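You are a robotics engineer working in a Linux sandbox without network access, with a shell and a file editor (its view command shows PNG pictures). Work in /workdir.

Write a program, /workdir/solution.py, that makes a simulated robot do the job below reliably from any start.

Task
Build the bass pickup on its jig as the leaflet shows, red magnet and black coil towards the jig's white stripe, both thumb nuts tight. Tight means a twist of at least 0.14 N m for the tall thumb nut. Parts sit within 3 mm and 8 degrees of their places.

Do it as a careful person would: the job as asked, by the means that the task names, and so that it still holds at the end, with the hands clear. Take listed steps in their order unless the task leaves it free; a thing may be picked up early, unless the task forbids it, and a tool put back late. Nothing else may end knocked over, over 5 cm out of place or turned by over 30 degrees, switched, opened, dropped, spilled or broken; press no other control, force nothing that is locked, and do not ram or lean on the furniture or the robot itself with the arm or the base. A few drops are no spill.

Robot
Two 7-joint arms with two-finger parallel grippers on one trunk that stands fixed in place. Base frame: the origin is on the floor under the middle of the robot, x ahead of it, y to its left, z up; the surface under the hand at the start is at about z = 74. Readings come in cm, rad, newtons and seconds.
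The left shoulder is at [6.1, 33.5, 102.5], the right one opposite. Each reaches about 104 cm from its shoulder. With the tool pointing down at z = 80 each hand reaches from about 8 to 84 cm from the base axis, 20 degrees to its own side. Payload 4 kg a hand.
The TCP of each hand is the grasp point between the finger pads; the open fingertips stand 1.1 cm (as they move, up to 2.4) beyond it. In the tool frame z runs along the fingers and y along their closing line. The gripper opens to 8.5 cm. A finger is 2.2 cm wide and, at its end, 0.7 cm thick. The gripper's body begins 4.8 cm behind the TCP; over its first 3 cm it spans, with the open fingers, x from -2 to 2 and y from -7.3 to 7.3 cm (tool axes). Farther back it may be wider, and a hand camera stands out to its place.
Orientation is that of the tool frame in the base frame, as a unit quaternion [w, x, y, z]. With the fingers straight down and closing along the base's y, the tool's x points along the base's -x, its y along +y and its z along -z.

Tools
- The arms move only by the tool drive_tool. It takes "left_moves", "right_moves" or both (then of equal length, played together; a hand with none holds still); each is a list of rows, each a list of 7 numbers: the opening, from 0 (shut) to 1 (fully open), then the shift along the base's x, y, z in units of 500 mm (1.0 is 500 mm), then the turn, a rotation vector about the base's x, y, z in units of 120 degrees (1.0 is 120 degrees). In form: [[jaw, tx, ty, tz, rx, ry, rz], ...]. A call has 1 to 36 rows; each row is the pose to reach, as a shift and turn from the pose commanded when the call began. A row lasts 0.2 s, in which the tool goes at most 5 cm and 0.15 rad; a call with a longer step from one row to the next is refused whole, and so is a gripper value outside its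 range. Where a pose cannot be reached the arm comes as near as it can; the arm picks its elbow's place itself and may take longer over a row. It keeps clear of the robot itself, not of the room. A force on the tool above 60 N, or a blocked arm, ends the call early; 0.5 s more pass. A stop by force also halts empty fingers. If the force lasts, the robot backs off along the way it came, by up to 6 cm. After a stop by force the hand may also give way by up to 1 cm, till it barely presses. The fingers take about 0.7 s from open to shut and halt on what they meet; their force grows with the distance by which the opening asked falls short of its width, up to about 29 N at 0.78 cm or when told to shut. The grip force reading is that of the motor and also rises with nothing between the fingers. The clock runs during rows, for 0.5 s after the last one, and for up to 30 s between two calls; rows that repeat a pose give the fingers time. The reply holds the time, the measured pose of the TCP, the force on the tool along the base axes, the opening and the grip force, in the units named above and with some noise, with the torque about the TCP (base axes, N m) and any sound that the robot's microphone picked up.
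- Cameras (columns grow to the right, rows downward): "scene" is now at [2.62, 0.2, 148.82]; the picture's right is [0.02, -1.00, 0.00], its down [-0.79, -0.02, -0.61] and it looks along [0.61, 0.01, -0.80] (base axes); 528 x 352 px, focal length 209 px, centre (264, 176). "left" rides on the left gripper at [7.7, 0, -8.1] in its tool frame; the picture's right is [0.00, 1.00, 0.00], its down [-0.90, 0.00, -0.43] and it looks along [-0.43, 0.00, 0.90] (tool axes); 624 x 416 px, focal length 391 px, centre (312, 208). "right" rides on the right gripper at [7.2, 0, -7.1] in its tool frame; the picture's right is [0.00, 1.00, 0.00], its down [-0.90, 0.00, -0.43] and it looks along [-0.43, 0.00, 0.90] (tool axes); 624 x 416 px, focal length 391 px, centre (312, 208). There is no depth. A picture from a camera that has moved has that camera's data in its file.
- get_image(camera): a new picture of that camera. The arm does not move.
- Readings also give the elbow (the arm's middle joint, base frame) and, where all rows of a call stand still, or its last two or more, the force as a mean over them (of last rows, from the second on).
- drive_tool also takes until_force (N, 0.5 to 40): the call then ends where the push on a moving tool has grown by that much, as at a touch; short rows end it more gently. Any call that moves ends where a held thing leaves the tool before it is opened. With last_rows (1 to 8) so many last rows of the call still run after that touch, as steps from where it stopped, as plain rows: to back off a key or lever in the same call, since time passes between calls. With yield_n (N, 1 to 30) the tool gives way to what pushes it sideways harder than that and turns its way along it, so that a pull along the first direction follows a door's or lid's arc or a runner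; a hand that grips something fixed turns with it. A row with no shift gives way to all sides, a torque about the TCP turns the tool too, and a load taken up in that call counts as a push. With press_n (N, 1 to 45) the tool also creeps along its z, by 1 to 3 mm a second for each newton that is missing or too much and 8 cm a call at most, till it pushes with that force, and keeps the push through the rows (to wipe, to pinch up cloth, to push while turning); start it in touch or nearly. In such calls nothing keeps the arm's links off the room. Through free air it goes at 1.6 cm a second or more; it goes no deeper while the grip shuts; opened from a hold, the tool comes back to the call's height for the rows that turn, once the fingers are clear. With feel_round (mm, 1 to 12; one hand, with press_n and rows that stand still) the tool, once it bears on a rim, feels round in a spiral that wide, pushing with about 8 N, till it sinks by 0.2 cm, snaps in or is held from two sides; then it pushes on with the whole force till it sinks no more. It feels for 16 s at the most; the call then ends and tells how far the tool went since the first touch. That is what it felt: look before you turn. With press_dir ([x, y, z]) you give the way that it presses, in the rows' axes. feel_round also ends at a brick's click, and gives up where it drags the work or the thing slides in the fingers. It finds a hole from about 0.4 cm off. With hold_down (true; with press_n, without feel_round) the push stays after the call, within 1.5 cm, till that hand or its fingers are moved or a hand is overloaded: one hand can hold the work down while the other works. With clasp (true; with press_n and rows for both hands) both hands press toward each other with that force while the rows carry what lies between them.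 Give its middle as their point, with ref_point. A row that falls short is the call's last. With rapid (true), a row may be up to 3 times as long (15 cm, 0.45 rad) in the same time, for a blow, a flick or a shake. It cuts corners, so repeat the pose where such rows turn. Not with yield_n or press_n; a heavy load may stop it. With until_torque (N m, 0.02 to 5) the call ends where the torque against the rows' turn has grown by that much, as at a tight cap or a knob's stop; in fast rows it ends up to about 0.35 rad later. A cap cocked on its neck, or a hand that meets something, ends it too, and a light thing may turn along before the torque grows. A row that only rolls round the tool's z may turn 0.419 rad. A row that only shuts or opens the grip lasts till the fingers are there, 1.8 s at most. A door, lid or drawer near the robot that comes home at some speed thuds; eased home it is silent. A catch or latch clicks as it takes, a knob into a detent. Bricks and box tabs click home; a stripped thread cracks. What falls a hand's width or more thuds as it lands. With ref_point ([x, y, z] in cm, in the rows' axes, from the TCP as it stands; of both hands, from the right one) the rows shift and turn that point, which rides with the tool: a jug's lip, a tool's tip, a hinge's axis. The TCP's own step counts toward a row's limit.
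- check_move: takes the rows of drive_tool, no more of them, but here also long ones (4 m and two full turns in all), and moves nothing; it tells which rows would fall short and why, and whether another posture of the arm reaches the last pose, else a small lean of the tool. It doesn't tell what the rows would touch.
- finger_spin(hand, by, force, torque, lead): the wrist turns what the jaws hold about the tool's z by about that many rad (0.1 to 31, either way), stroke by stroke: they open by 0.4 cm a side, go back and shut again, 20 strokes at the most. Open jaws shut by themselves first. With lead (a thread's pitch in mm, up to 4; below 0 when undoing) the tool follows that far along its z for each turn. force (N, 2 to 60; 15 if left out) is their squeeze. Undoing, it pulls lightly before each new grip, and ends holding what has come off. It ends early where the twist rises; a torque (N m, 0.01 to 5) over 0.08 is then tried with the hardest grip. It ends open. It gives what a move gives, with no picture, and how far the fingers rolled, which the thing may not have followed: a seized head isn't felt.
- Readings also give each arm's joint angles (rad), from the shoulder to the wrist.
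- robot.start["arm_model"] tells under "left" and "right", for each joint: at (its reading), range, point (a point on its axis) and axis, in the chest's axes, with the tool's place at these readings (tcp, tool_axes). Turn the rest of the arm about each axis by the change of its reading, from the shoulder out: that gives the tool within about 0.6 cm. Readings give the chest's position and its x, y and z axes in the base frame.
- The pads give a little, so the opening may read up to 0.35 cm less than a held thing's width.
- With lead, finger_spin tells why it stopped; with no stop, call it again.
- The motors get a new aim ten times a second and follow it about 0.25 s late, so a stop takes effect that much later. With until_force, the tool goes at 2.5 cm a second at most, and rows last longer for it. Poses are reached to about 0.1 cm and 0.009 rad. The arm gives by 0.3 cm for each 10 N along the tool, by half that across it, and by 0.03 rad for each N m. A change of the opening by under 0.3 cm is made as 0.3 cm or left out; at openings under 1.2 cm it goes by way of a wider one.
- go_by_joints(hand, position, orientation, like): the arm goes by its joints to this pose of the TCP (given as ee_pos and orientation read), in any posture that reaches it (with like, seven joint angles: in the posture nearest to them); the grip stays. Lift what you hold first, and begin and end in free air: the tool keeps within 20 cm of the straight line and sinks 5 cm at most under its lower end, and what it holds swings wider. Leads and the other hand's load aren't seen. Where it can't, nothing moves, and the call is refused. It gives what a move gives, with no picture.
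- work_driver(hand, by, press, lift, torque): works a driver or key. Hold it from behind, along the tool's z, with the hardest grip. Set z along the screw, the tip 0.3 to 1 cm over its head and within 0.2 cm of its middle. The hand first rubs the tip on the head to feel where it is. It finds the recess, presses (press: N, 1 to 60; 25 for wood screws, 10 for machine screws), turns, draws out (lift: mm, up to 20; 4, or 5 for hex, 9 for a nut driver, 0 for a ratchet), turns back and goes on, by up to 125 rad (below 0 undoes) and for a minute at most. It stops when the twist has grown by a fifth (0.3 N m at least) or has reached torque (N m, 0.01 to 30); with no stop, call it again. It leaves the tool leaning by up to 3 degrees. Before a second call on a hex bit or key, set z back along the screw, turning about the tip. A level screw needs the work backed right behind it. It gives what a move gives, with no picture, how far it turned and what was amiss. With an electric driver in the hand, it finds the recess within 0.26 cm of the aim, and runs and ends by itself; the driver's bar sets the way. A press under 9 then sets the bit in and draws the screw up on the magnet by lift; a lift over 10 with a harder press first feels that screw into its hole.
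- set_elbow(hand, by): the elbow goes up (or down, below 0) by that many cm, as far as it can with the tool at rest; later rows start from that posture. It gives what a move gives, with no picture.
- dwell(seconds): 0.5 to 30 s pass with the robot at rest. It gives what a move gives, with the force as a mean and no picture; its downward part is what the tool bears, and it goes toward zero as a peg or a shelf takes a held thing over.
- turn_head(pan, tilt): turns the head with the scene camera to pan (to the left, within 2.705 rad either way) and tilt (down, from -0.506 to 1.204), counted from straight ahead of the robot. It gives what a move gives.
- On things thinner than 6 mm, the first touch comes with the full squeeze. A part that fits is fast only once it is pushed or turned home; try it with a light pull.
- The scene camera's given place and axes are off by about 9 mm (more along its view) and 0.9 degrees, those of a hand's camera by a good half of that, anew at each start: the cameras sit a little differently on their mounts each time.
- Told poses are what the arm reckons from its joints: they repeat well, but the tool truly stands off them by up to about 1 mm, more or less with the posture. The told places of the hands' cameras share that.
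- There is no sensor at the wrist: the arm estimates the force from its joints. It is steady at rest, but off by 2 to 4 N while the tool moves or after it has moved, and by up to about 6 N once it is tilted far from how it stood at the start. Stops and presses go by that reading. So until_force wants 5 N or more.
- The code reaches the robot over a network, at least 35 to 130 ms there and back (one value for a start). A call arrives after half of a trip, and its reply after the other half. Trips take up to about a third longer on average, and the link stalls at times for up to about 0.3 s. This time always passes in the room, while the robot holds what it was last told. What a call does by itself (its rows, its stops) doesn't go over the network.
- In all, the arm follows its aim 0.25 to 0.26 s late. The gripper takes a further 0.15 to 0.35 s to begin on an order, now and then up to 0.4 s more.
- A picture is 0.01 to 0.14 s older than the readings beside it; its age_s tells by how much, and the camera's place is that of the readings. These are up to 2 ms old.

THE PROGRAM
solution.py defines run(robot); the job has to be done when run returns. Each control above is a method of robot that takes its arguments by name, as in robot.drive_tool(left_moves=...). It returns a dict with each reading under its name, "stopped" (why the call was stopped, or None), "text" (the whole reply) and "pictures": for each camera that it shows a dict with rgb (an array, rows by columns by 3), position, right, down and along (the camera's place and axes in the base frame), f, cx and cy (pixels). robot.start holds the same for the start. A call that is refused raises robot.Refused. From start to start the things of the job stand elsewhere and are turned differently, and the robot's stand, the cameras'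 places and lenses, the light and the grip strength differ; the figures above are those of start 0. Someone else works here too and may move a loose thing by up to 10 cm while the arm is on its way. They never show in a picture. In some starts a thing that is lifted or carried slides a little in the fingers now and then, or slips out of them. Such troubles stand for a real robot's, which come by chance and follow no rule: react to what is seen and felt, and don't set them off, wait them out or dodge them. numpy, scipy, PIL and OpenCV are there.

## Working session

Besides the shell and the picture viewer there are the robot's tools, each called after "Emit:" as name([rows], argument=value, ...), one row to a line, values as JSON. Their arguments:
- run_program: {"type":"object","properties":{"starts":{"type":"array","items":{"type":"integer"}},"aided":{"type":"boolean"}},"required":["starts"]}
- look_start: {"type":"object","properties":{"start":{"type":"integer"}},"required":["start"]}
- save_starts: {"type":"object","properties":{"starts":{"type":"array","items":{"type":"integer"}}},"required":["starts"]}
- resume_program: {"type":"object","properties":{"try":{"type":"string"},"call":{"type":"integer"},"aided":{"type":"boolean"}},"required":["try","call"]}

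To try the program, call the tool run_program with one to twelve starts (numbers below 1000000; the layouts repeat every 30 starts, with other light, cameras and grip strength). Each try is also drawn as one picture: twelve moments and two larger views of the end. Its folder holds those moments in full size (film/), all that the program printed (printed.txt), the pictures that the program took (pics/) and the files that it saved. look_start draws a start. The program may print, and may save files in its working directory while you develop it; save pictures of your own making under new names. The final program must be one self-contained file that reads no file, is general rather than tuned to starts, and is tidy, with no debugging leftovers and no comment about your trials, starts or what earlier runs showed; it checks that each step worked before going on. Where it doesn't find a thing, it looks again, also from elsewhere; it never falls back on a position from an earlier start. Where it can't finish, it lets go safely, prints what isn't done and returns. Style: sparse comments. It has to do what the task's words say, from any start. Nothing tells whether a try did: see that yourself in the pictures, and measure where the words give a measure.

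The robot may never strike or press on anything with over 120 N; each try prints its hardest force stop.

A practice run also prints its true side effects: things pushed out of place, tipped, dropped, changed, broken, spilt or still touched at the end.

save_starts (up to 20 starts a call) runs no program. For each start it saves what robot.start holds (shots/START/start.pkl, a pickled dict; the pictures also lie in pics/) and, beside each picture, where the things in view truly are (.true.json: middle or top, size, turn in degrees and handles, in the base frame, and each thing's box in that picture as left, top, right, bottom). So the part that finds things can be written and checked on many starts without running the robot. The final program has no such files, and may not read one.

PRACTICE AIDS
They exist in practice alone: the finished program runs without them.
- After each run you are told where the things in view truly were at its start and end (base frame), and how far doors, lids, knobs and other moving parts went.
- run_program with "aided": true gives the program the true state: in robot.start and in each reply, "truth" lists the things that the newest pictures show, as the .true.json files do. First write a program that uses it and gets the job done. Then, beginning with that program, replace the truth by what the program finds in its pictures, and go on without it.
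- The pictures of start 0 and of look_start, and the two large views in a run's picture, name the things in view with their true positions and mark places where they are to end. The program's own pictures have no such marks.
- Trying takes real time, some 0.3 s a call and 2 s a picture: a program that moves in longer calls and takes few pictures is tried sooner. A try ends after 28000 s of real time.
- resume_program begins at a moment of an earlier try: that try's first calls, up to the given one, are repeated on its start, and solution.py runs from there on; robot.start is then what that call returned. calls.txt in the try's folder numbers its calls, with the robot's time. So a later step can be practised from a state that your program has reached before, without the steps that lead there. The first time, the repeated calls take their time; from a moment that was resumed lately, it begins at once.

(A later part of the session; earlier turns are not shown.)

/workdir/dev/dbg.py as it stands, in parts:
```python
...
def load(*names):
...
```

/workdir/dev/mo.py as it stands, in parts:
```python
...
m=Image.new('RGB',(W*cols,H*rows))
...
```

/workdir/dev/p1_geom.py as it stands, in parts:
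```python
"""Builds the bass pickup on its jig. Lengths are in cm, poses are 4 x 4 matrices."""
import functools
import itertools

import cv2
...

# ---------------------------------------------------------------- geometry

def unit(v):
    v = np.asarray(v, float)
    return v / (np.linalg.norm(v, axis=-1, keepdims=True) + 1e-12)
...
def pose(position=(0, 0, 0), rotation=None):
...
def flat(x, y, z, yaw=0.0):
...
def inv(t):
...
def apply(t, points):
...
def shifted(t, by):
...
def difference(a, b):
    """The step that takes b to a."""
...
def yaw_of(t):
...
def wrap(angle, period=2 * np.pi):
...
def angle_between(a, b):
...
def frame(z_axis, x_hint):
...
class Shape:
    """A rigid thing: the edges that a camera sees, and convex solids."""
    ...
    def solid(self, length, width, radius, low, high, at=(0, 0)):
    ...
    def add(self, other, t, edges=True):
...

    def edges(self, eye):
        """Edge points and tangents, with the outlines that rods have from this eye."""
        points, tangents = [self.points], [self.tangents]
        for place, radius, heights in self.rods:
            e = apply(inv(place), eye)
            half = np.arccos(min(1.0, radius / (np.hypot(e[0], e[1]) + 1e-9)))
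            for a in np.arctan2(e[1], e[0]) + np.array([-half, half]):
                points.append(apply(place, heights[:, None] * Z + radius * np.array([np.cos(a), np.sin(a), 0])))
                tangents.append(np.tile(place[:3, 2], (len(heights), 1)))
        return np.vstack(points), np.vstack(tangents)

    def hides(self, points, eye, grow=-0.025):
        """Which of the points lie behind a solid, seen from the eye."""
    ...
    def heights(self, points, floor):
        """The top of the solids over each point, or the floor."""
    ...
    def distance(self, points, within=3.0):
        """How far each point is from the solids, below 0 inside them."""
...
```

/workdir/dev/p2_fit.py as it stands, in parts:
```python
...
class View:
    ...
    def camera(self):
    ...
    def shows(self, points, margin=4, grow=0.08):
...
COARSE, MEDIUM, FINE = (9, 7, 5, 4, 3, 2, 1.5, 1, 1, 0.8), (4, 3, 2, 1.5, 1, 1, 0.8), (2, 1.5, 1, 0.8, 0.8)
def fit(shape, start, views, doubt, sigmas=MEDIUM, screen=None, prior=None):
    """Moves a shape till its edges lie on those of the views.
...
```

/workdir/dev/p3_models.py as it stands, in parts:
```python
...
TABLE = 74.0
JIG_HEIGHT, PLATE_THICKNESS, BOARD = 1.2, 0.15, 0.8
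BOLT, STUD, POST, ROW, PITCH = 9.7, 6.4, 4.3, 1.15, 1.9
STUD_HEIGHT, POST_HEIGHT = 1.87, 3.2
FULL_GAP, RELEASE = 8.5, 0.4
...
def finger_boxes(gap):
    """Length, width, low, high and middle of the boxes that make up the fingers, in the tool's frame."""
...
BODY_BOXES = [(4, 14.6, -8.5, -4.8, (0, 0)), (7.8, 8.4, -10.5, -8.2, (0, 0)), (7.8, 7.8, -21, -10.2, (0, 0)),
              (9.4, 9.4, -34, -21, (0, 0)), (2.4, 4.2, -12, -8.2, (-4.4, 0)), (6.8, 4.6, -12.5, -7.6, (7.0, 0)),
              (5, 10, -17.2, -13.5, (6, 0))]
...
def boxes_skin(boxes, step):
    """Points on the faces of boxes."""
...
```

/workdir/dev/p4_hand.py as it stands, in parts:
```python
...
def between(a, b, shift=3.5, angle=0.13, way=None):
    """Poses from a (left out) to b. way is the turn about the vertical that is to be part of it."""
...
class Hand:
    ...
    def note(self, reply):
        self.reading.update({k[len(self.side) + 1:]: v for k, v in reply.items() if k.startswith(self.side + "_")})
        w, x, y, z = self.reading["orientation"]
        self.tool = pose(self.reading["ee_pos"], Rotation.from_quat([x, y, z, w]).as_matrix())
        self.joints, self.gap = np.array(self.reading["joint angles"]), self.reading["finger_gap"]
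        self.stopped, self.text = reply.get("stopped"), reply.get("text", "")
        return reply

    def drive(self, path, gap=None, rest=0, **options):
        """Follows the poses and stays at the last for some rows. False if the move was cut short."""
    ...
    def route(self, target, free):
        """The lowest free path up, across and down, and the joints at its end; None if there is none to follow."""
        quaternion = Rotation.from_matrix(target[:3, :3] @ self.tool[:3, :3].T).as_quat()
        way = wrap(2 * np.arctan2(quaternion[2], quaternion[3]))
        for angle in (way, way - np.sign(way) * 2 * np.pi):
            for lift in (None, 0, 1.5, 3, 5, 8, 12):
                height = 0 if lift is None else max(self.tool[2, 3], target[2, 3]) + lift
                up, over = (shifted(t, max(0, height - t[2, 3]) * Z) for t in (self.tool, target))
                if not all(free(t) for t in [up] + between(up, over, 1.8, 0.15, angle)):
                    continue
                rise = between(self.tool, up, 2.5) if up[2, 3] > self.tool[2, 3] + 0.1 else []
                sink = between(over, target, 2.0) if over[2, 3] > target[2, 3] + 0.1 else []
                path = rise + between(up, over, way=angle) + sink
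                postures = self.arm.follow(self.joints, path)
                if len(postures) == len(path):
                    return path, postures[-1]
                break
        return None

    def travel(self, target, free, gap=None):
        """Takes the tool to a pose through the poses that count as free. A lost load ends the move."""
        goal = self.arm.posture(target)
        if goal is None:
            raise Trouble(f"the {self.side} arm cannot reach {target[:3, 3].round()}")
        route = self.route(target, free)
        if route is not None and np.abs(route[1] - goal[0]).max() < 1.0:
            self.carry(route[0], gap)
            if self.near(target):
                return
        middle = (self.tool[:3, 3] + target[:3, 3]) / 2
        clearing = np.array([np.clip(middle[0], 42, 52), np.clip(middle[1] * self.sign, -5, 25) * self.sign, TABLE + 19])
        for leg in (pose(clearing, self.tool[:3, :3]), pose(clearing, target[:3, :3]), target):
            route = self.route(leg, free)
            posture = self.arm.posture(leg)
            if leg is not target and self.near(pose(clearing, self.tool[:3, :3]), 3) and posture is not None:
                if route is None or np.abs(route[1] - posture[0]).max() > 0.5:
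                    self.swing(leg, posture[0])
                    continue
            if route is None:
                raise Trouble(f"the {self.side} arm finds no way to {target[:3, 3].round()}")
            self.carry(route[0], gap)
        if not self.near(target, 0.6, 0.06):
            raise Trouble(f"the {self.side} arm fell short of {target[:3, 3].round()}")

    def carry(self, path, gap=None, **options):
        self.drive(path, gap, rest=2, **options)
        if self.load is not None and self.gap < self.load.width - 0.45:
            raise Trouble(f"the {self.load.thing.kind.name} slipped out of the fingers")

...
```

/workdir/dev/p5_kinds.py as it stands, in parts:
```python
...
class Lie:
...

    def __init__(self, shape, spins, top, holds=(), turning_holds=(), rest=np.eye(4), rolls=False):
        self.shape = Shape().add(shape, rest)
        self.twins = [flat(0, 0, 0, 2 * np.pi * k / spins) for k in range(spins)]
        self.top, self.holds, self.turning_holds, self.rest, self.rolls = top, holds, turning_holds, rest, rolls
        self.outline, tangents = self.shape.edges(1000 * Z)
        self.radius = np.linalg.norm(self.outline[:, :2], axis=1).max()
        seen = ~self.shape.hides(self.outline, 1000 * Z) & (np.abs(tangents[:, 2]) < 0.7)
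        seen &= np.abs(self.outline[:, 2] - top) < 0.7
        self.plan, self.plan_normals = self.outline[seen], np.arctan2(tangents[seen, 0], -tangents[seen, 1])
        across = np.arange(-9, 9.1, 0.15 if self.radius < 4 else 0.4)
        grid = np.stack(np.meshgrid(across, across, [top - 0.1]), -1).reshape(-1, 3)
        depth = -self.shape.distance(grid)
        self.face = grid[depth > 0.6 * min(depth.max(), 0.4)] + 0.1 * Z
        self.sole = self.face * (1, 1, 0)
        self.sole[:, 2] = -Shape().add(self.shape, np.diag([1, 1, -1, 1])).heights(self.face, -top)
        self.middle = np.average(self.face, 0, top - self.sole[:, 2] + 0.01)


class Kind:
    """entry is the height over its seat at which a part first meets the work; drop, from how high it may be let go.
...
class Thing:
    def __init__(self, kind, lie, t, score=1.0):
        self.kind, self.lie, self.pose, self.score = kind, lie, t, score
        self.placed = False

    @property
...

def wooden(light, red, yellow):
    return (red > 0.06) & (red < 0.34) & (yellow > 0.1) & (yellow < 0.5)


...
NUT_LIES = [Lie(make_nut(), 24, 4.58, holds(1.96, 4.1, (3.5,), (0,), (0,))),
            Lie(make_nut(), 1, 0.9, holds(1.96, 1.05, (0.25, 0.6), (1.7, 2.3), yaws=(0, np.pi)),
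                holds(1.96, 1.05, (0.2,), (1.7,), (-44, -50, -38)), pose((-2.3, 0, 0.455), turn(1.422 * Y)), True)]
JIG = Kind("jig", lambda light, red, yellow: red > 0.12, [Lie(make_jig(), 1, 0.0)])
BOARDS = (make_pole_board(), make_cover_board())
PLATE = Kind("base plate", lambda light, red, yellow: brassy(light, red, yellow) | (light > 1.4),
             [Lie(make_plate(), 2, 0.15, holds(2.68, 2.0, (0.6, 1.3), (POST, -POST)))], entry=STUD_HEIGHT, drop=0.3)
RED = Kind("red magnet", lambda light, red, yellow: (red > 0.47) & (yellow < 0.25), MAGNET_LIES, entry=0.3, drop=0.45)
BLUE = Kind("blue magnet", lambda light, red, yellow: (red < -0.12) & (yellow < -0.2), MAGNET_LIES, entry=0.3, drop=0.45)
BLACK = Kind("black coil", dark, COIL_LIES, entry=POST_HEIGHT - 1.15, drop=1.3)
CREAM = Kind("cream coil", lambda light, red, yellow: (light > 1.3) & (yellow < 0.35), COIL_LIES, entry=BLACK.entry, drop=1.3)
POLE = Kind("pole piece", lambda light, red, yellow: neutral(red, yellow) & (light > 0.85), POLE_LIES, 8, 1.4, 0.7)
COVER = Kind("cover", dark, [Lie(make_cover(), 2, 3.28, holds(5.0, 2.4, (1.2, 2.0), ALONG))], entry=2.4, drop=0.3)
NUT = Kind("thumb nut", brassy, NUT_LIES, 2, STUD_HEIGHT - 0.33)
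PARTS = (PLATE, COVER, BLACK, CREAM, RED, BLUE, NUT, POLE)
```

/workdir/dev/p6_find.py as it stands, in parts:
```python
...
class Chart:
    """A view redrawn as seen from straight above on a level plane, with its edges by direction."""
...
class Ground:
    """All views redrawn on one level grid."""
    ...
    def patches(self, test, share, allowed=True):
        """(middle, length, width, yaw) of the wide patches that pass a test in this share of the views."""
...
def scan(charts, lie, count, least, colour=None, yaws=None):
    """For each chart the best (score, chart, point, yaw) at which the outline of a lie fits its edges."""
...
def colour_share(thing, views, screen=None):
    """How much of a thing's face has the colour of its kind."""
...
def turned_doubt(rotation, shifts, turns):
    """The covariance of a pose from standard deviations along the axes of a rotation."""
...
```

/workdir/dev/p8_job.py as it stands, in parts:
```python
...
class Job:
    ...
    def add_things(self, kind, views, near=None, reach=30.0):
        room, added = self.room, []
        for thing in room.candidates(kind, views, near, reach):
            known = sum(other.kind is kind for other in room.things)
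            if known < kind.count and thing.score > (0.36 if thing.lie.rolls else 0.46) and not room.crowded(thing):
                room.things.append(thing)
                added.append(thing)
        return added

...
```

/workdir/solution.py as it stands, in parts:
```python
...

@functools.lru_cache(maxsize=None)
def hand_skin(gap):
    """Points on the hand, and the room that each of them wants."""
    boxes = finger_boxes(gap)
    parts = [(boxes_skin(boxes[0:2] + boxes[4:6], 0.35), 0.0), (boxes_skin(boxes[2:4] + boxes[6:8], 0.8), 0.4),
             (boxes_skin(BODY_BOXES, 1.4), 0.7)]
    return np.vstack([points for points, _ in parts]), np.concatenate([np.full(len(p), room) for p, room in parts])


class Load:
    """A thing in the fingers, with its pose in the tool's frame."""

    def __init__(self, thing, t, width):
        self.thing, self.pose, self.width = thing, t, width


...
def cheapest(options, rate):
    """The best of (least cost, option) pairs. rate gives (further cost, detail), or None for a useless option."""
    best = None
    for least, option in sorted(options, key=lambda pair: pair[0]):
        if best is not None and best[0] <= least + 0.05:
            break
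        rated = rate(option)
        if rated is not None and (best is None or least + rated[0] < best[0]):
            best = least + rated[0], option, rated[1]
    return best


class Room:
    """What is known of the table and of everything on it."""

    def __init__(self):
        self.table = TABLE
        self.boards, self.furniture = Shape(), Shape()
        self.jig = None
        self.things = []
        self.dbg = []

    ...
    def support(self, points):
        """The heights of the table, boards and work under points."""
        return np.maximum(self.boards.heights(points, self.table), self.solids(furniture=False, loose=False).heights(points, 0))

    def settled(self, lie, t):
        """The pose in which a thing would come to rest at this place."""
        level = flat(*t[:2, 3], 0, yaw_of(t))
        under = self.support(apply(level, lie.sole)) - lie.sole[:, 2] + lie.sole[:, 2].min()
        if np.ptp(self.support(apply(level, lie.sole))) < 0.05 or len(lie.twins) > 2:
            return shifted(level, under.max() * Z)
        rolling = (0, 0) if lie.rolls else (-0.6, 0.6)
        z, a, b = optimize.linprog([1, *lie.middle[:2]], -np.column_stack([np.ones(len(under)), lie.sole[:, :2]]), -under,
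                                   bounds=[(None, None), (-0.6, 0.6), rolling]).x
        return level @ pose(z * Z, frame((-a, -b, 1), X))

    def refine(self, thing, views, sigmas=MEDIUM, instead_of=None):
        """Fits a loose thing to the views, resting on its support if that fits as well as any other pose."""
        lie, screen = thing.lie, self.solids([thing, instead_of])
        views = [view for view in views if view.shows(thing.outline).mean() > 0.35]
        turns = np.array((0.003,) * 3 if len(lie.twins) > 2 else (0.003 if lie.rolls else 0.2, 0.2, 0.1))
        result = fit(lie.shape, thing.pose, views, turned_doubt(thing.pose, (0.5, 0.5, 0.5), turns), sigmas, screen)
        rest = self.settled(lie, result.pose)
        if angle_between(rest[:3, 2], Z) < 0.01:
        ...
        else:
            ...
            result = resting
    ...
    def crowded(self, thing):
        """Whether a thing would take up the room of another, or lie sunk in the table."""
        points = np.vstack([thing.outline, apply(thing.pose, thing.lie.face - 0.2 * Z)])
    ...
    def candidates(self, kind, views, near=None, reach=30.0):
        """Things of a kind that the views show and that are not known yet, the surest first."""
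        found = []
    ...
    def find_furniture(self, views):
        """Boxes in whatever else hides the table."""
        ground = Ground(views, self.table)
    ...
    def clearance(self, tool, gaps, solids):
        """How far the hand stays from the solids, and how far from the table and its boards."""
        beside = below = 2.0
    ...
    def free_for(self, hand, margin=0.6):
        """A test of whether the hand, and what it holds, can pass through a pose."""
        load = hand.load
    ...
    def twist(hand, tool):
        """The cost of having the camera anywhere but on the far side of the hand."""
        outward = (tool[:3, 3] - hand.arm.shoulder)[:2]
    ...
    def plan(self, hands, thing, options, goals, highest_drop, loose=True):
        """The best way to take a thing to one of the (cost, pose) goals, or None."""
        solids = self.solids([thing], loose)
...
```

```bash
cd /workdir
head -c 2500 /tmp/layouts.txt; ls shots/0 shots/0/pics; cat /tmp/p.py; python3 -c "
import json,glob
for f in glob.glob('shots/11/pics/*true.json'):
    for t in json.load(open(f)): 
        if any(k in t['name'] for k in ('plate','board','leaf','valve','jig')): print(t)
    break"
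```

```text
start 0
    black coil [72.4, -10.3, 74.7] y93 t0
    blue bar magnet [70.8, 9.8, 75.3] y-179 t0
    brass base plate [57.1, -4.6, 75.6] y-105 t0
    burnt valve [66.6, 35.5, 79.1] y-90 t0
    cover board [68.6, 18.2, 74.7] y-95 t0
    cream coil [77.1, 0.7, 74.7] y-141 t0
    pickup cover [60.3, 23.7, 76.4] y141 t0
    pole piece [47.1, -3.6, 75.2] y-67 t0; [79.2, -37.4, 76.0] y158 t0; [71.4, -30.9, 76.0] y158 t0; [66.1, -18.9, 75.2] y-178 t0; [53.8, 6.6, 75.2] y-171 t0; [70.1, -38.2, 76.0] y79 t0
    red bar magnet [75.2, 29.4, 75.0] y55 t8
    tall thumb nut [87.5, -27.4, 74.8] y44 t82; [49.5, -39.1, 74.8] y-100 t82
start 1
    black coil [70.1, -38.0, 75.5] y84 t0
    blue bar magnet [68.8, -2.7, 74.5] y-2 t0
    brass base plate [67.1, 9.8, 76.4] y114 t0
    cream coil [69.1, -18.1, 74.7] y90 t0
    pickup cover [42.6, 13.4, 76.2] y-140 t6
    pole piece [48.8, -22.0, 75.2] y113 t0; [45.1, -17.5, 75.2] y-12 t0; [55.8, -51.0, 75.2] y-52 t0; [75.4, -43.5, 75.2] y-112 t0; [38.6, -0.3, 75.2] y113 t0; [65.1, -13.4, 75.2] y121 t0; [62.5, -31.3, 76.0] y-87 t0; [73.5, -21.2, 75.2] y165 t0
    red bar magnet [63.6, 22.2, 74.5] y-25 t90
    tall thumb nut [39.2, -14.0, 74.8] y-59 t82; [47.2, -5.9, 74.8] y73 t82
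start 2
    black coil [69.0, -22.8, 75.5] y119 t0
    blue bar magnet [58.4, -8.3, 74.5] y90 t0
    brass base plate [69.5, 23.1, 76.8] y101 t7
    cream coil [74.0, -6.5, 74.7] y96 t0
    pickup cover [55.7, 25.4, 76.2] y-19 t5
    pole piece [79.1, 3.2, 75.2] y52 t0; [70.7, -35.9, 76.0] y128 t0; [62.9, -40.9, 75.2] y108 t0; [54.1, -6.2, 75.2] y51 t0; [75.9, -14.7, 75.2] y-23 t0; [82.7, -8.8, 75.2] y-129 t0; [75.1, 2.2, 75.2] y105 t0; [53.0, -25.7, 75.2] y168 t0
    red bar magnet [45.9, 7.9, 74.5] y-42 t0
    tall thumb nut [50.1, -32.6, 74.8] y121 t82; [78.3, -37.0, 75.3] y-54 t69
start 3
    black coil [70.2, -21.9, 75.1] y-19 t11
    blue bar magnet [66.6, 19.4, 75.3] y-44 t0
    brass base plate [82.9, 21.3, 76.0] y42 t3
    cream coil [74.2, -33.5, 75.5] y-54 t0
    pickup cover [51.6, 20.0, 76.2] y112 t7
    pole piece [68.3, -40.6, 76.0] y-58 t0; [41.2, -35.0, 75.2] y117 t0; [78.7, -43.2, 75.2] y-69 t0; [53.1, -7.1, 75.2] y-165 t0; [69.4, -4.1, 75.2] y-162 t0; [52.2, -1.6, 75.2] y-71 t0; [45.5, -29.0, 75.2] y-82 t0
    pole piece board [63.6, -32.5, 74.8] y-90 t0
    red bar magnet [47.0, 3.3, 74.5] y-112 t0
    tall thumb nut [70.9, -14.0, 74.8] y59 t82; [55.6, -21.0, 74.8] y124 t82
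start 4
    black coil [61.8, -34.6, 75.3] y-64 t7
    blue bshots/0:
pics
start.pkl

shots/0/pics:
000_left.json
000_left.png
000_left.true.json
000_right.json
000_right.png
000_right.true.json
000_scene.json
000_scene.png
000_scene.true.json
import sys; sys.path.insert(0,'/workdir/dev')
from sv import *
G=load('p1_geom','p2_fit','p3_models','p4_hand','p5_kinds','p6_find','p7_plan'); globals().update({k:v for k,v in G.items() if not k.startswith('__')})
np.set_printoptions(precision=2,suppress=True,linewidth=170)
cal=pickle.load(open('/tmp/cal.pkl','rb'))
class R: pass
for n in map(int,sys.argv[1:]):
    r=R(); r.start=pickle.load(open(f'/workdir/shots/{n}/start.pkl','rb'))
    hands=[Hand(r,s) for s in SIDES]
    room=Room(); room.jig=Thing(JIG,JIG.upright,cal[n,'jig']); room.jig.placed=True
    d=pickle.load(open(f'/tmp/room{n}.pkl','rb')); room.boards.solids=d['boards']; room.furniture.solids=d['furn']
    room.things=[Thing(PARTS[k],PARTS[k].lies[l if k not in (4,5) else 0],p) for k,l,p in d['things']]
    J=room.jig.pose
    steps=[(PLATE,(0,0,0)),(RED,(0,-ROW,.15)),(BLUE,(0,ROW,.15)),(BLACK,(0,-ROW,1.15)),(CREAM,(0,ROW,1.15))]+[(POLE,((k-1.5)*PITCH,y,1.15)) for y in (-ROW,ROW) for k in range(4)]+[(COVER,(0,0,.15))]
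    print('START',n,end=' ')
    for kind,s in steps:
        c=[t for t in room.things if t.kind is kind and not t.placed]
        if not c: continue
        th=c[0]; t0=time.time()
        goals=[(0,J@flat(*s,a)) for a in (0,np.pi)]
        p=room.plan(hands,th,th.lie.holds,goals,kind.drop) if th.lie is kind.upright else None
        print(kind.name[:4],'NONE %s'%th.position if p is None else '%s c%.1f l%.0f d%.1f'%(p.hand.side[0],p.cost,np.degrees(p.hold.lean),p.drop),'t%.1f;'%(time.time()-t0),end=' ')
        th.pose=goals[0][1]; th.placed=True; th.lie=kind.upright
    print()Traceback (most recent call last):
  File "<string>", line 5, in <module>
    if any(k in t['name'] for k in ('plate','board','leaf','valve','jig')): print(t)
       ~~~^^^^^^^^^^^^^^^^^^^^^^^^^^^^^^^^^^^^^^^^^^^^^^^^^^^^^^^^^^^^^^^^
  File "<string>", line 5, in <genexpr>
    if any(k in t['name'] for k in ('plate','board','leaf','valve','jig')): print(t)
                ~^^^^^^^^
TypeError: string indices must be integers, not 'str'
```

```bash
cd /workdir; cp -r dev dev_ctx2; python3 - <<'EOF'
import re
def sub(fn, a, b):
    s=open(fn).read(); assert s.count(a)==1,(fn,a,s.count(a)); open(fn,'w').write(s.replace(a,b))
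# hand
sub('dev/p4_hand.py','''                path = rise + between(up, over, way=angle) + sink''','''                path = rise + between(up, over, 3.5 if self.load is None else 1.5, way=angle) + sink''')
sub('dev/p4_hand.py','''        middle = (self.tool[:3, 3] + target[:3, 3]) / 2
''','''        log("via clearing", self.side, self.load is not None, route is not None and np.abs(route[1] - goal[0]).max(), self.stopped, difference(target, self.tool))
        middle = (self.tool[:3, 3] + target[:3, 3]) / 2
''')
sub('dev/p4_hand.py','''    def carry(self, path, gap=None, **options):
        self.drive(path, gap, rest=2, **options)
        if self.load is not None and self.gap < self.load.width - 0.45:
            raise''','''    def holding(self):
        return self.load is not None and self.gap > self.load.width - 0.45

    def carry(self, path, gap=None, **options):
        self.drive(path, gap, rest=2, **options)
        if self.load is not None and not self.holding():
            log("slip", self.stopped, self.gap, self.tool[:3, 3])
            raise''')
sub('dev/p4_hand.py','''        self.stopped, self.text = reply.get("stopped"), reply.get("text", "")
        return reply
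''','''        self.stopped, self.text = reply.get("stopped"), reply.get("text", "")
''')
# kinds
sub('dev/p5_kinds.py','''NUT = Kind("thumb nut", brassy, NUT_LIES, 2, STUD_HEIGHT - 0.33)
PARTS = (PLATE, COVER, BLACK, CREAM, RED, BLUE, NUT, POLE)''','''NUT = Kind("thumb nut", brassy, NUT_LIES, 2, STUD_HEIGHT - THREAD_START, 0.2)
PARTS = (PLATE, COVER, BLACK, CREAM, RED, BLUE, NUT, POLE)

# Each part in the leaflet's order, the thing that takes it, and its place on the jig.
LEAFLET = [(PLATE, JIG, (0, 0, 0)),
           (RED, PLATE, (0, -ROW, PLATE_THICKNESS)), (BLUE, PLATE, (0, ROW, PLATE_THICKNESS)),
           (BLACK, PLATE, (0, -ROW, COIL_SEAT)), (CREAM, PLATE, (0, ROW, COIL_SEAT)),
           *((POLE, coil, ((k - 1.5) * PITCH, y, COIL_SEAT)) for coil, y in ((CREAM, ROW), (BLACK, -ROW)) for k in range(4)),
           (COVER, JIG, (0, 0, PLATE_THICKNESS)),
           (NUT, JIG, (-STUD, 0, THREAD_START)), (NUT, JIG, (STUD, 0, THREAD_START))]''')
sub('dev/p5_kinds.py','entry=POST_HEIGHT - 1.15','entry=POST_HEIGHT - COIL_SEAT')
sub('dev/p5_kinds.py','''        self.kind, self.lie, self.pose, self.score = kind, lie, t, score
        self.placed = False
''','''        self.kind, self.lie, self.pose, self.score = kind, lie, t, score
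        self.seat = None
''')
sub('dev/p5_kinds.py','''def wooden(''','''class Seat:
    """The place of one part in the work."""

    def __init__(self, kind, base, t):
        self.kind, self.base, self.pose = kind, base, t
        self.thing, self.tries = None, 0

    @property
    def position(self):
        return self.pose[:3, 3]

    def fill(self, thing, t):
        self.thing, thing.seat = thing, self
        thing.lie, thing.pose = self.kind.upright, flat(*t[:2, 3], self.position[2], yaw_of(t))

    def goals(self):
        ways = 8 if self.kind is NUT else 2
        return [(0.0, self.pose @ flat(0, 0, 0, 2 * np.pi * k / ways)) for k in range(ways)]


def wooden(''')
sub('dev/p3_models.py','''STUD_HEIGHT, POST_HEIGHT = 1.87, 3.2''','''STUD_HEIGHT, POST_HEIGHT, COIL_SEAT, THREAD_START, THREAD_END = 1.87, 3.2, 1.15, 0.88, 0.36''')
sub('dev/p1_geom.py','''    def edges(self, eye):''','''    def grown(self, by):
        s = Shape()
        s.solids = [(normals, reach + by, centre, size + max(by, 0)) for normals, reach, centre, size in self.solids]
        return s

    def edges(self, eye):''')
sub('dev/p1_geom.py','''

# ---------------------------------------------------------------- geometry
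''','''

def log(*words, **more):
    pass


# ---------------------------------------------------------------- geometry
''')
EOF
cat > dev/p7_plan.py <<'EOF'


# ---------------------------------------------------------------- what is on the table

class Room:
    """What is known of the table and of everything on it."""

    def __init__(self):
        self.table = TABLE
        self.boards, self.furniture = Shape(), Shape()
        self.jig = None
        self.things, self.phantoms = [], []

    def loose(self, kind=None):
        return [thing for thing in self.things if thing.seat is None and kind in (None, thing.kind)]

    def missing(self, kind):
        return kind.count - sum(thing.kind is kind for thing in self.things)

    def forget(self, thing):
        if thing in self.things:
            self.things.remove(thing)
        if thing.seat is not None:
            thing.seat.thing = None

    def solids(self, without=(), loose=True, furniture=True):
        s = self.furniture.grown(0) if furniture else Shape()
        for thing in self.things + [self.jig] * (self.jig is not None):
            if thing not in without and (loose or thing.seat is not None):
                s.add(thing.lie.shape, thing.pose, edges=False)
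        return s

    def support(self, points):
        """The heights of the table, boards and work under points."""
        return np.maximum(self.boards.heights(points, self.table), self.solids(furniture=False, loose=False).heights(points, 0))

    def settled(self, lie, t):
        """The pose in which a thing would come to rest at this place."""
        level = flat(*t[:2, 3], 0, yaw_of(t))
        ground = self.support(apply(level, lie.sole))
        under = ground - lie.sole[:, 2] + lie.sole[:, 2].min()
        if np.ptp(ground) < 0.05 or len(lie.twins) > 2:
            return shifted(level, under.max() * Z)
        rolling = (0, 0) if lie.rolls else (-0.6, 0.6)
        z, a, b = optimize.linprog([1, *lie.middle[:2]], -np.column_stack([np.ones(len(under)), lie.sole[:, :2]]), -under,
                                   bounds=[(None, None), (-0.6, 0.6), rolling]).x
        return level @ pose(z * Z, frame((-a, -b, 1), X))

    def refine(self, thing, views, sigmas=MEDIUM, instead_of=None):
        """Fits a loose thing to the views, resting on its support if that fits as well as any other pose."""
        lie, screen = thing.lie, self.solids([thing, instead_of])
        views = [view for view in views if view.shows(thing.outline).mean() > 0.35]
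        turns = np.array((0.003,) * 3 if len(lie.twins) > 2 else (0.003 if lie.rolls else 0.2, 0.2, 0.1))
        result = fit(lie.shape, thing.pose, views, turned_doubt(thing.pose, (0.5, 0.5, 0.5), turns), sigmas, screen)
        rest = self.settled(lie, result.pose)
        if angle_between(rest[:3, 2], Z) < 0.01:
            doubt = turned_doubt(rest, (0.3, 0.3, 0.02), np.minimum(turns, (0.002, 0.002, 1)))
        else:
            doubt = turned_doubt(rest, (0.3, 0.3, 0.06), np.minimum(turns, (0.04, 0.04, 1)))
        resting = fit(lie.shape, rest, views, doubt, FINE, screen)
        if resting.score > result.score - (0.08 if lie.rolls else 0.04):
            result = resting
        thing.pose, thing.score = result.pose, result.score * min(1.0, result.seen / 1.2)
        return thing

    def crowded(self, thing):
        """Whether a thing would take up the room of another, or lie sunk in the table."""
        points = np.vstack([thing.outline, apply(thing.pose, thing.lie.face - 0.2 * Z)])
        inside = np.minimum(self.solids([thing]).distance(points), self.boards.distance(points))
        return (np.minimum(inside, points[:, 2] - self.table) < -0.2).mean() > 0.12

    def on_bolt(self, point):
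        return np.linalg.norm(np.abs(apply(inv(self.jig.pose), point))[:2] - (BOLT, 0)) < 1.2

    def sight(self, thing, views):
        """In how many of the views a thing would show, counting parts of it."""
        face, screen = apply(thing.pose, thing.lie.face), self.solids([thing])
        return sum((view.shows(face) & ~screen.hides(face, view.camera[:3, 3], 0.03)).mean() for view in views)

    def candidates(self, kind, views, near=None, reach=30.0):
        """Things of a kind that the views show and that are not known yet, the surest first."""
        found = []
        for lie in kind.lies:
            charts = [Chart(view, self.table + 0.3 + lie.top, near, reach) for view in views]
            tried = []
            for _, chart, point, yaw in scan(charts, lie, 2 + 2 * kind.count, 0.2, kind.colour)[:8 + 8 * kind.count]:
                if any(np.linalg.norm(point - other) < 0.6 and abs(wrap(yaw - way, 2 * np.pi / len(lie.twins))) < 0.3
                       for other, way in tried):
                    continue
                tried.append((point, yaw))
                eye, z = chart.view.camera[:3, 3], self.support(point[None])[0]
                point = eye + (point - eye) * (z + lie.top - eye[2]) / (point[2] - eye[2])
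                thing = Thing(kind, lie, self.settled(lie, flat(*point, yaw)))
                if self.solids().distance(point[None] - 0.1 * Z)[0] < -0.05 or self.on_bolt(point):
                    continue
                self.refine(thing, views, COARSE if lie.radius > 3 else MEDIUM)
                if colour_share(thing, views) > 0.3 and not self.crowded(thing):
                    found.append(thing)
        return sorted(found, key=lambda thing: -thing.score)

    def add_things(self, kind, views, near=None, reach=30.0, leniency=0.0):
        if not views or not self.missing(kind):
            return
        for thing in self.candidates(kind, views, near, reach):
            refuted = sum(other.kind is kind and np.linalg.norm(other.position - thing.position) < 1.0 for other in self.phantoms)
            least = (0.36 if thing.lie.rolls else 0.46) - leniency + 0.12 * refuted
            log("candidate", kind.name, kind.lies.index(thing.lie), thing.score, least, thing.position, quiet=thing.score < least - 0.1 or not self.missing(kind) or self.crowded(thing))
            if self.missing(kind) and thing.score > least and not self.crowded(thing):
                self.things.append(thing)

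    def find_boards(self, views):
        for middle, length, width, yaw in Ground(views, self.table + BOARD).patches(wooden, 0.5):
            if length * width > 200:
                fits = [(fit(shape, flat(*middle, self.table, yaw + k * np.pi / 2), views,
                             (0.5, 0.5, 0.005, 0.0005, 0.0005, 0.05), COARSE), shape) for shape in BOARDS for k in range(4)]
                best, shape = max(fits, key=lambda pair: pair[0].score)
                log("board", best.pose[:2, 3], np.degrees(yaw_of(best.pose)), np.sort([f.score for f, _ in fits])[-2:])
                if best.score > 0.3:
                    self.boards.add(shape, best.pose, edges=False)

    def find_furniture(self, views):
        """Boxes in whatever else hides the table."""
        ground = Ground(views, self.table)
        known = self.solids().add(self.boards, np.eye(4), edges=False).distance(ground.points.reshape(-1, 3) + 0.4 * Z)
        for middle, length, width, yaw in ground.patches(covered, 0.7, known.reshape(ground.points.shape[:2]) > 1.6):
            if length * width > 20:
                box = Shape().solid(length - 0.6, width - 0.6, 0, 0, 11 if length * width < 90 else 27)
                self.furniture.add(box, flat(*middle, self.table, yaw), edges=False)
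                log("furniture", middle, length, width, np.degrees(yaw))

    def clearance(self, tool, gaps, solids):
        """How far the hand stays from the solids, and how far from the table and its boards."""
        beside = below = 2.0
        for gap in gaps:
            skin, room = hand_skin(round(gap, 1))
            points = apply(tool, skin)
            beside = min(beside, (solids.distance(points) - room).min())
            below = min(below, (np.minimum(points[:, 2] - self.table, self.boards.distance(points)) - room).min())
        return beside, below

    def free_for(self, hand, gap=None, margin=0.6):
        """A test of whether the hand, and what it holds, can pass through a pose."""
        load = hand.load
        solids = self.solids([load.thing] if load else [], furniture=False).add(self.furniture.grown(-1.0), np.eye(4))

        def free(tool):
            if min(self.clearance(tool, [hand.gap if gap is None else gap], solids)) < margin:
                return False
            if load is None:
                return True
            points = apply(tool @ load.pose, load.thing.lie.outline)
            return min(solids.distance(points).min(), self.boards.distance(points).min(),
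                       points[:, 2].min() - self.table) >= margin

        return free


# ---------------------------------------------------------------- planning

class Load:
    """A thing in the fingers, with its pose in the tool's frame."""

    def __init__(self, thing, t, width):
        self.thing, self.pose, self.width = thing, t, width

    @property
    def tool(self):
        return inv(self.pose)


class Plan:
    """Taking a thing to a goal: to a seat if one is named, else to a bare place, where it then has the given lie."""

    def __init__(self, thing, cost, hand, hold, twin, opening, goal, drop):
        self.thing, self.cost, self.hand, self.hold, self.twin = thing, cost, hand, hold, twin
        self.opening, self.goal, self.drop = opening, goal, drop
        self.seat, self.lie = None, thing.lie

    @property
    def grasp(self):
        return self.thing.pose @ self.twin @ self.hold.tool


def cheapest(options, rate):
    """The best of (least cost, option) pairs. rate gives (further cost, detail), or None for a useless option."""
    best = None
    for least, option in sorted(options, key=lambda pair: pair[0]):
        if best is not None and best[0] <= least + 0.05:
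            break
        rated = rate(option)
        if rated is not None and (best is None or least + rated[0] < best[0]):
            best = least + rated[0], option, rated[1]
    return best


def twist(hand, tool):
    """The cost of having the camera anywhere but on the far side of the hand."""
    outward = (tool[:3, 3] - hand.arm.shoulder)[:2]
    return 0.05 * angle_between(outward, np.cross(tool[:3, 1], -Z)[:2]) ** 2


def workable(hand, tool):
    """The cost of the arm's posture for a pose that it is to come to from above, or None."""
    posture = hand.arm.posture(tool) if tool[2, 2] < -0.5 else None
    return None if posture is None or hand.arm.posture(shifted(tool, 5 * Z)) is None else posture[1]


class Planner:
    def __init__(self, room, hands):
        self.room, self.hands = room, hands

    def best_pick(self, hand, thing, hold, solids):
        def rate(twin):
            tool = thing.pose @ twin @ hold.tool
            strain, best = workable(hand, tool), None
            for side, extra in ((0.9, 0), (0.5, 0.3), (0.3, 0.8)) if strain is not None else ():
                opening = min(hold.width + 2 * side, FULL_GAP)
                beside, below = self.room.clearance(tool, (opening, (opening + hold.width) / 2, hold.width), solids)
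                cost = strain + extra + 3 * max(0, 0.5 - beside)
                if beside > 0.05 and below > -0.03 and (best is None or cost < best[0]):
                    best = cost, opening
                if beside > 0.5 and below > -0.03:
                    break
            return best

        return cheapest([(twist(hand, thing.pose @ twin @ hold.tool), twin) for twin in thing.lie.twins], rate)

    def least_drop(self, tool, width, highest, solids):
        """How far above a pose the fingers have room to let go, or None."""
        def has_room(drop):
            beside, below = self.room.clearance(shifted(tool, drop * Z), (width + RELEASE, width), solids)
            return beside > 0.08 and below > 0.05

        if has_room(0):
            return 0.0
        if not highest or not has_room(highest):
            return None
        drops = np.linspace(0, highest, int(highest * 10) + 1)
        return drops[bisect.bisect_left(drops, True, 1, len(drops) - 1, key=has_room)]

    def best_place(self, hand, hold, goals, highest, solids):
        def rate(goal):
            strain = workable(hand, goal @ hold.tool)
            drop = None if strain is None else self.least_drop(goal @ hold.tool, hold.width, highest, solids)
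            return None if drop is None else (strain + drop, drop)

        return cheapest([(cost + twist(hand, goal @ hold.tool), goal) for cost, goal in goals], rate)

    def plan(self, thing, options, goals, highest, loose=True):
        """The best way to take a thing to one of the (cost, pose) goals, or None."""
        solids = self.room.solids([thing], loose)

        def rate(option):
            hand, hold = option
            pick = self.best_pick(hand, thing, hold, solids)
            place = pick and self.best_place(hand, hold, goals, highest, solids)
            return place and (pick[0] + place[0], (*pick[1:], *place[1:]))

        best = cheapest([(hold.cost + 0.4 * (hand.side == "left"), (hand, hold)) for hand in self.hands for hold in options], rate)
        return best and Plan(thing, best[0], *best[1], *best[2])

    def free_spots(self, thing, avoid=None, count=6):
        """(cost, pose) of bare places within easy reach of the right hand."""
        room = self.room
        solids = room.solids([thing]).add(room.boards, np.eye(4), edges=False)
        grid = np.array(list(itertools.product(np.arange(36, 68, 2.0), np.arange(-58, 16, 2.0), [room.table + 0.4])))
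        space = solids.distance(grid, 16.0) - thing.lie.radius
        if avoid is not None:
            space = np.minimum(space, np.linalg.norm(grid - avoid, axis=1) - thing.lie.radius - 4)
        reach = np.linalg.norm((grid - self.hands[1].arm.shoulder)[:, :2], axis=1)
        costs = 0.25 * np.maximum(0, 6 - space) + 0.1 * np.maximum(0, np.abs(reach - 47) - 10)
        costs += 0.02 * sum(np.linalg.norm(grid - other.position, axis=1) for other in (thing, room.jig))
        chosen = []
        for i in np.argsort(costs):
            if len(chosen) < count and space[i] > 2.0 and reach[i] < 64 and all(np.linalg.norm(grid[i] - grid[k]) > 7 for k in chosen):
                chosen.append(i)
        return [(costs[i], flat(*grid[i, :2], room.table, yaw)) for i in chosen for yaw in np.arange(8) * np.pi / 4]

    def to_seat(self, thing, seat, loose=True):
        plan = self.plan(thing, thing.lie.holds, seat.goals(), thing.kind.drop, loose)
        if plan is not None:
            plan.seat = seat
        return plan

    def upright(self, thing, loose=True):
        """Stands a lying thing up on a bare place."""
        goals = [(cost, spot @ inv(thing.lie.rest)) for cost, spot in self.free_spots(thing)]
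        plan = self.plan(thing, thing.lie.turning_holds, goals, 0 if thing.lie.rolls else 0.8, loose)
        if plan is not None:
            plan.lie = thing.kind.upright
        return plan

    def aside(self, thing, avoid, loose=True):
        """Lays a thing on a bare place, turned so that the right hand can go on with it."""
        hold, solids = (thing.lie.turning_holds or thing.lie.holds)[0], self.room.solids([thing])
        goals = []
        for cost, spot in self.free_spots(thing, avoid):
            onward = self.best_pick(self.hands[1], Thing(thing.kind, thing.lie, spot), hold, solids) if thing.lie.turning_holds else (0,)
            if onward is not None:
                goals.append((cost + onward[0], spot))
        return self.plan(thing, thing.lie.holds + thing.lie.other_holds, goals, 0.3, loose)

    def in_the_way(self, plan):
        """The other loose things that the hand would meet."""
        poses = (plan.grasp, plan.opening), (shifted(plan.goal, plan.drop * Z) @ plan.hold.tool, plan.hold.width + RELEASE)
        return [other for other in self.room.loose() if other is not plan.thing and any(
            self.room.clearance(tool, (gap, plan.hold.width), Shape().add(other.lie.shape, other.pose, edges=False))[0] < 0.1
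            for tool, gap in poses)]

    def covering(self, seat):
        """The loose things of other kinds that lie on a seat or in the way down to it."""
        column = Shape()
        for height in np.arange(0, seat.kind.entry + 2):
            column.add(seat.kind.upright.shape, shifted(seat.pose, height * Z), edges=False)
        return [other for other in self.room.loose() if column.distance(other.outline).min() < 0.3
                and not (other.kind is seat.kind and other.kind.count == 1)]

    def next_move(self, seat):
        """The plan that fills a seat, or else one that prepares for it; None if there is neither."""
        covering = self.covering(seat)
        things = [thing for thing in self.room.loose(seat.kind) if thing in covering or not covering]
        if covering and not things:
            return self.clear(covering, seat.position)
        standing = [thing for thing in things if thing.lie is seat.kind.upright and len(covering) < 2]
        lying = [thing for thing in things if thing.lie is not seat.kind.upright]
        for plans in ((self.to_seat(thing, seat) for thing in standing), (self.upright(thing) for thing in lying)):
            plans = [plan for plan in plans if plan is not None]
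            if plans:
                return min(plans, key=lambda plan: plan.cost)
        for thing in things:
            wish = self.to_seat(thing, seat, False) if thing in standing else None
            plan = wish and self.clear(self.in_the_way(wish), thing.position, 0) or self.clear([thing], seat.position)
            if plan is not None:
                return plan
        return None

    def clear(self, things, avoid, depth=1):
        """A plan that moves one of the things away, or first what hems it in."""
        for thing in things:
            plan = thing.lie.turning_holds and self.upright(thing) or self.aside(thing, avoid)
            if plan:
                return plan
        for thing in things if depth else ():
            wish = self.aside(thing, avoid, False)
            plan = wish and self.clear(self.in_the_way(wish), thing.position, depth - 1)
            if plan:
                return plan
        return None
EOF
python3 - <<'EOF'
def sub(fn, a, b):
    s=open(fn).read(); assert s.count(a)==1,(fn,a,s.count(a)); open(fn,'w').write(s.replace(a,b))
sub('/workdir/dev/p1_geom.py','import functools\nimport itertools\n','import bisect\nimport functools\nimport itertools\nimport re\n')
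s=open('/workdir/dev/p3_models.py').read()
s+='''

@functools.lru_cache(maxsize=None)
def hand_skin(gap):
    """Points on the hand, and the room that each of them wants."""
    boxes = finger_boxes(gap)
    parts = [(boxes_skin(boxes[0:2] + boxes[4:6], 0.35), 0.0), (boxes_skin(boxes[2:4] + boxes[6:8], 0.8), 0.4),
             (boxes_skin(BODY_BOXES, 1.4), 0.7)]
    return np.vstack([points for points, _ in parts]), np.concatenate([np.full(len(p), room) for p, room in parts])
'''
open('/workdir/dev/p3_models.py','w').write(s)
sub('/workdir/dev/p5_kinds.py','def __init__(self, shape, spins, top, holds=(), turning_holds=(), rest=np.eye(4), rolls=False):','def __init__(self, shape, spins, top, holds=(), turning_holds=(), rest=np.eye(4), rolls=False, other_holds=()):')
sub('/workdir/dev/p5_kinds.py','        self.top, self.holds, self.turning_holds, self.rest, self.rolls = top, holds, turning_holds, rest, rolls\n','        self.holds, self.turning_holds, self.other_holds = list(holds), list(turning_holds), list(other_holds)\n        self.top, self.rest, self.rolls = top, rest, rolls\n')
EOF
python3 --version
```

```text
Python 3.13.15
```

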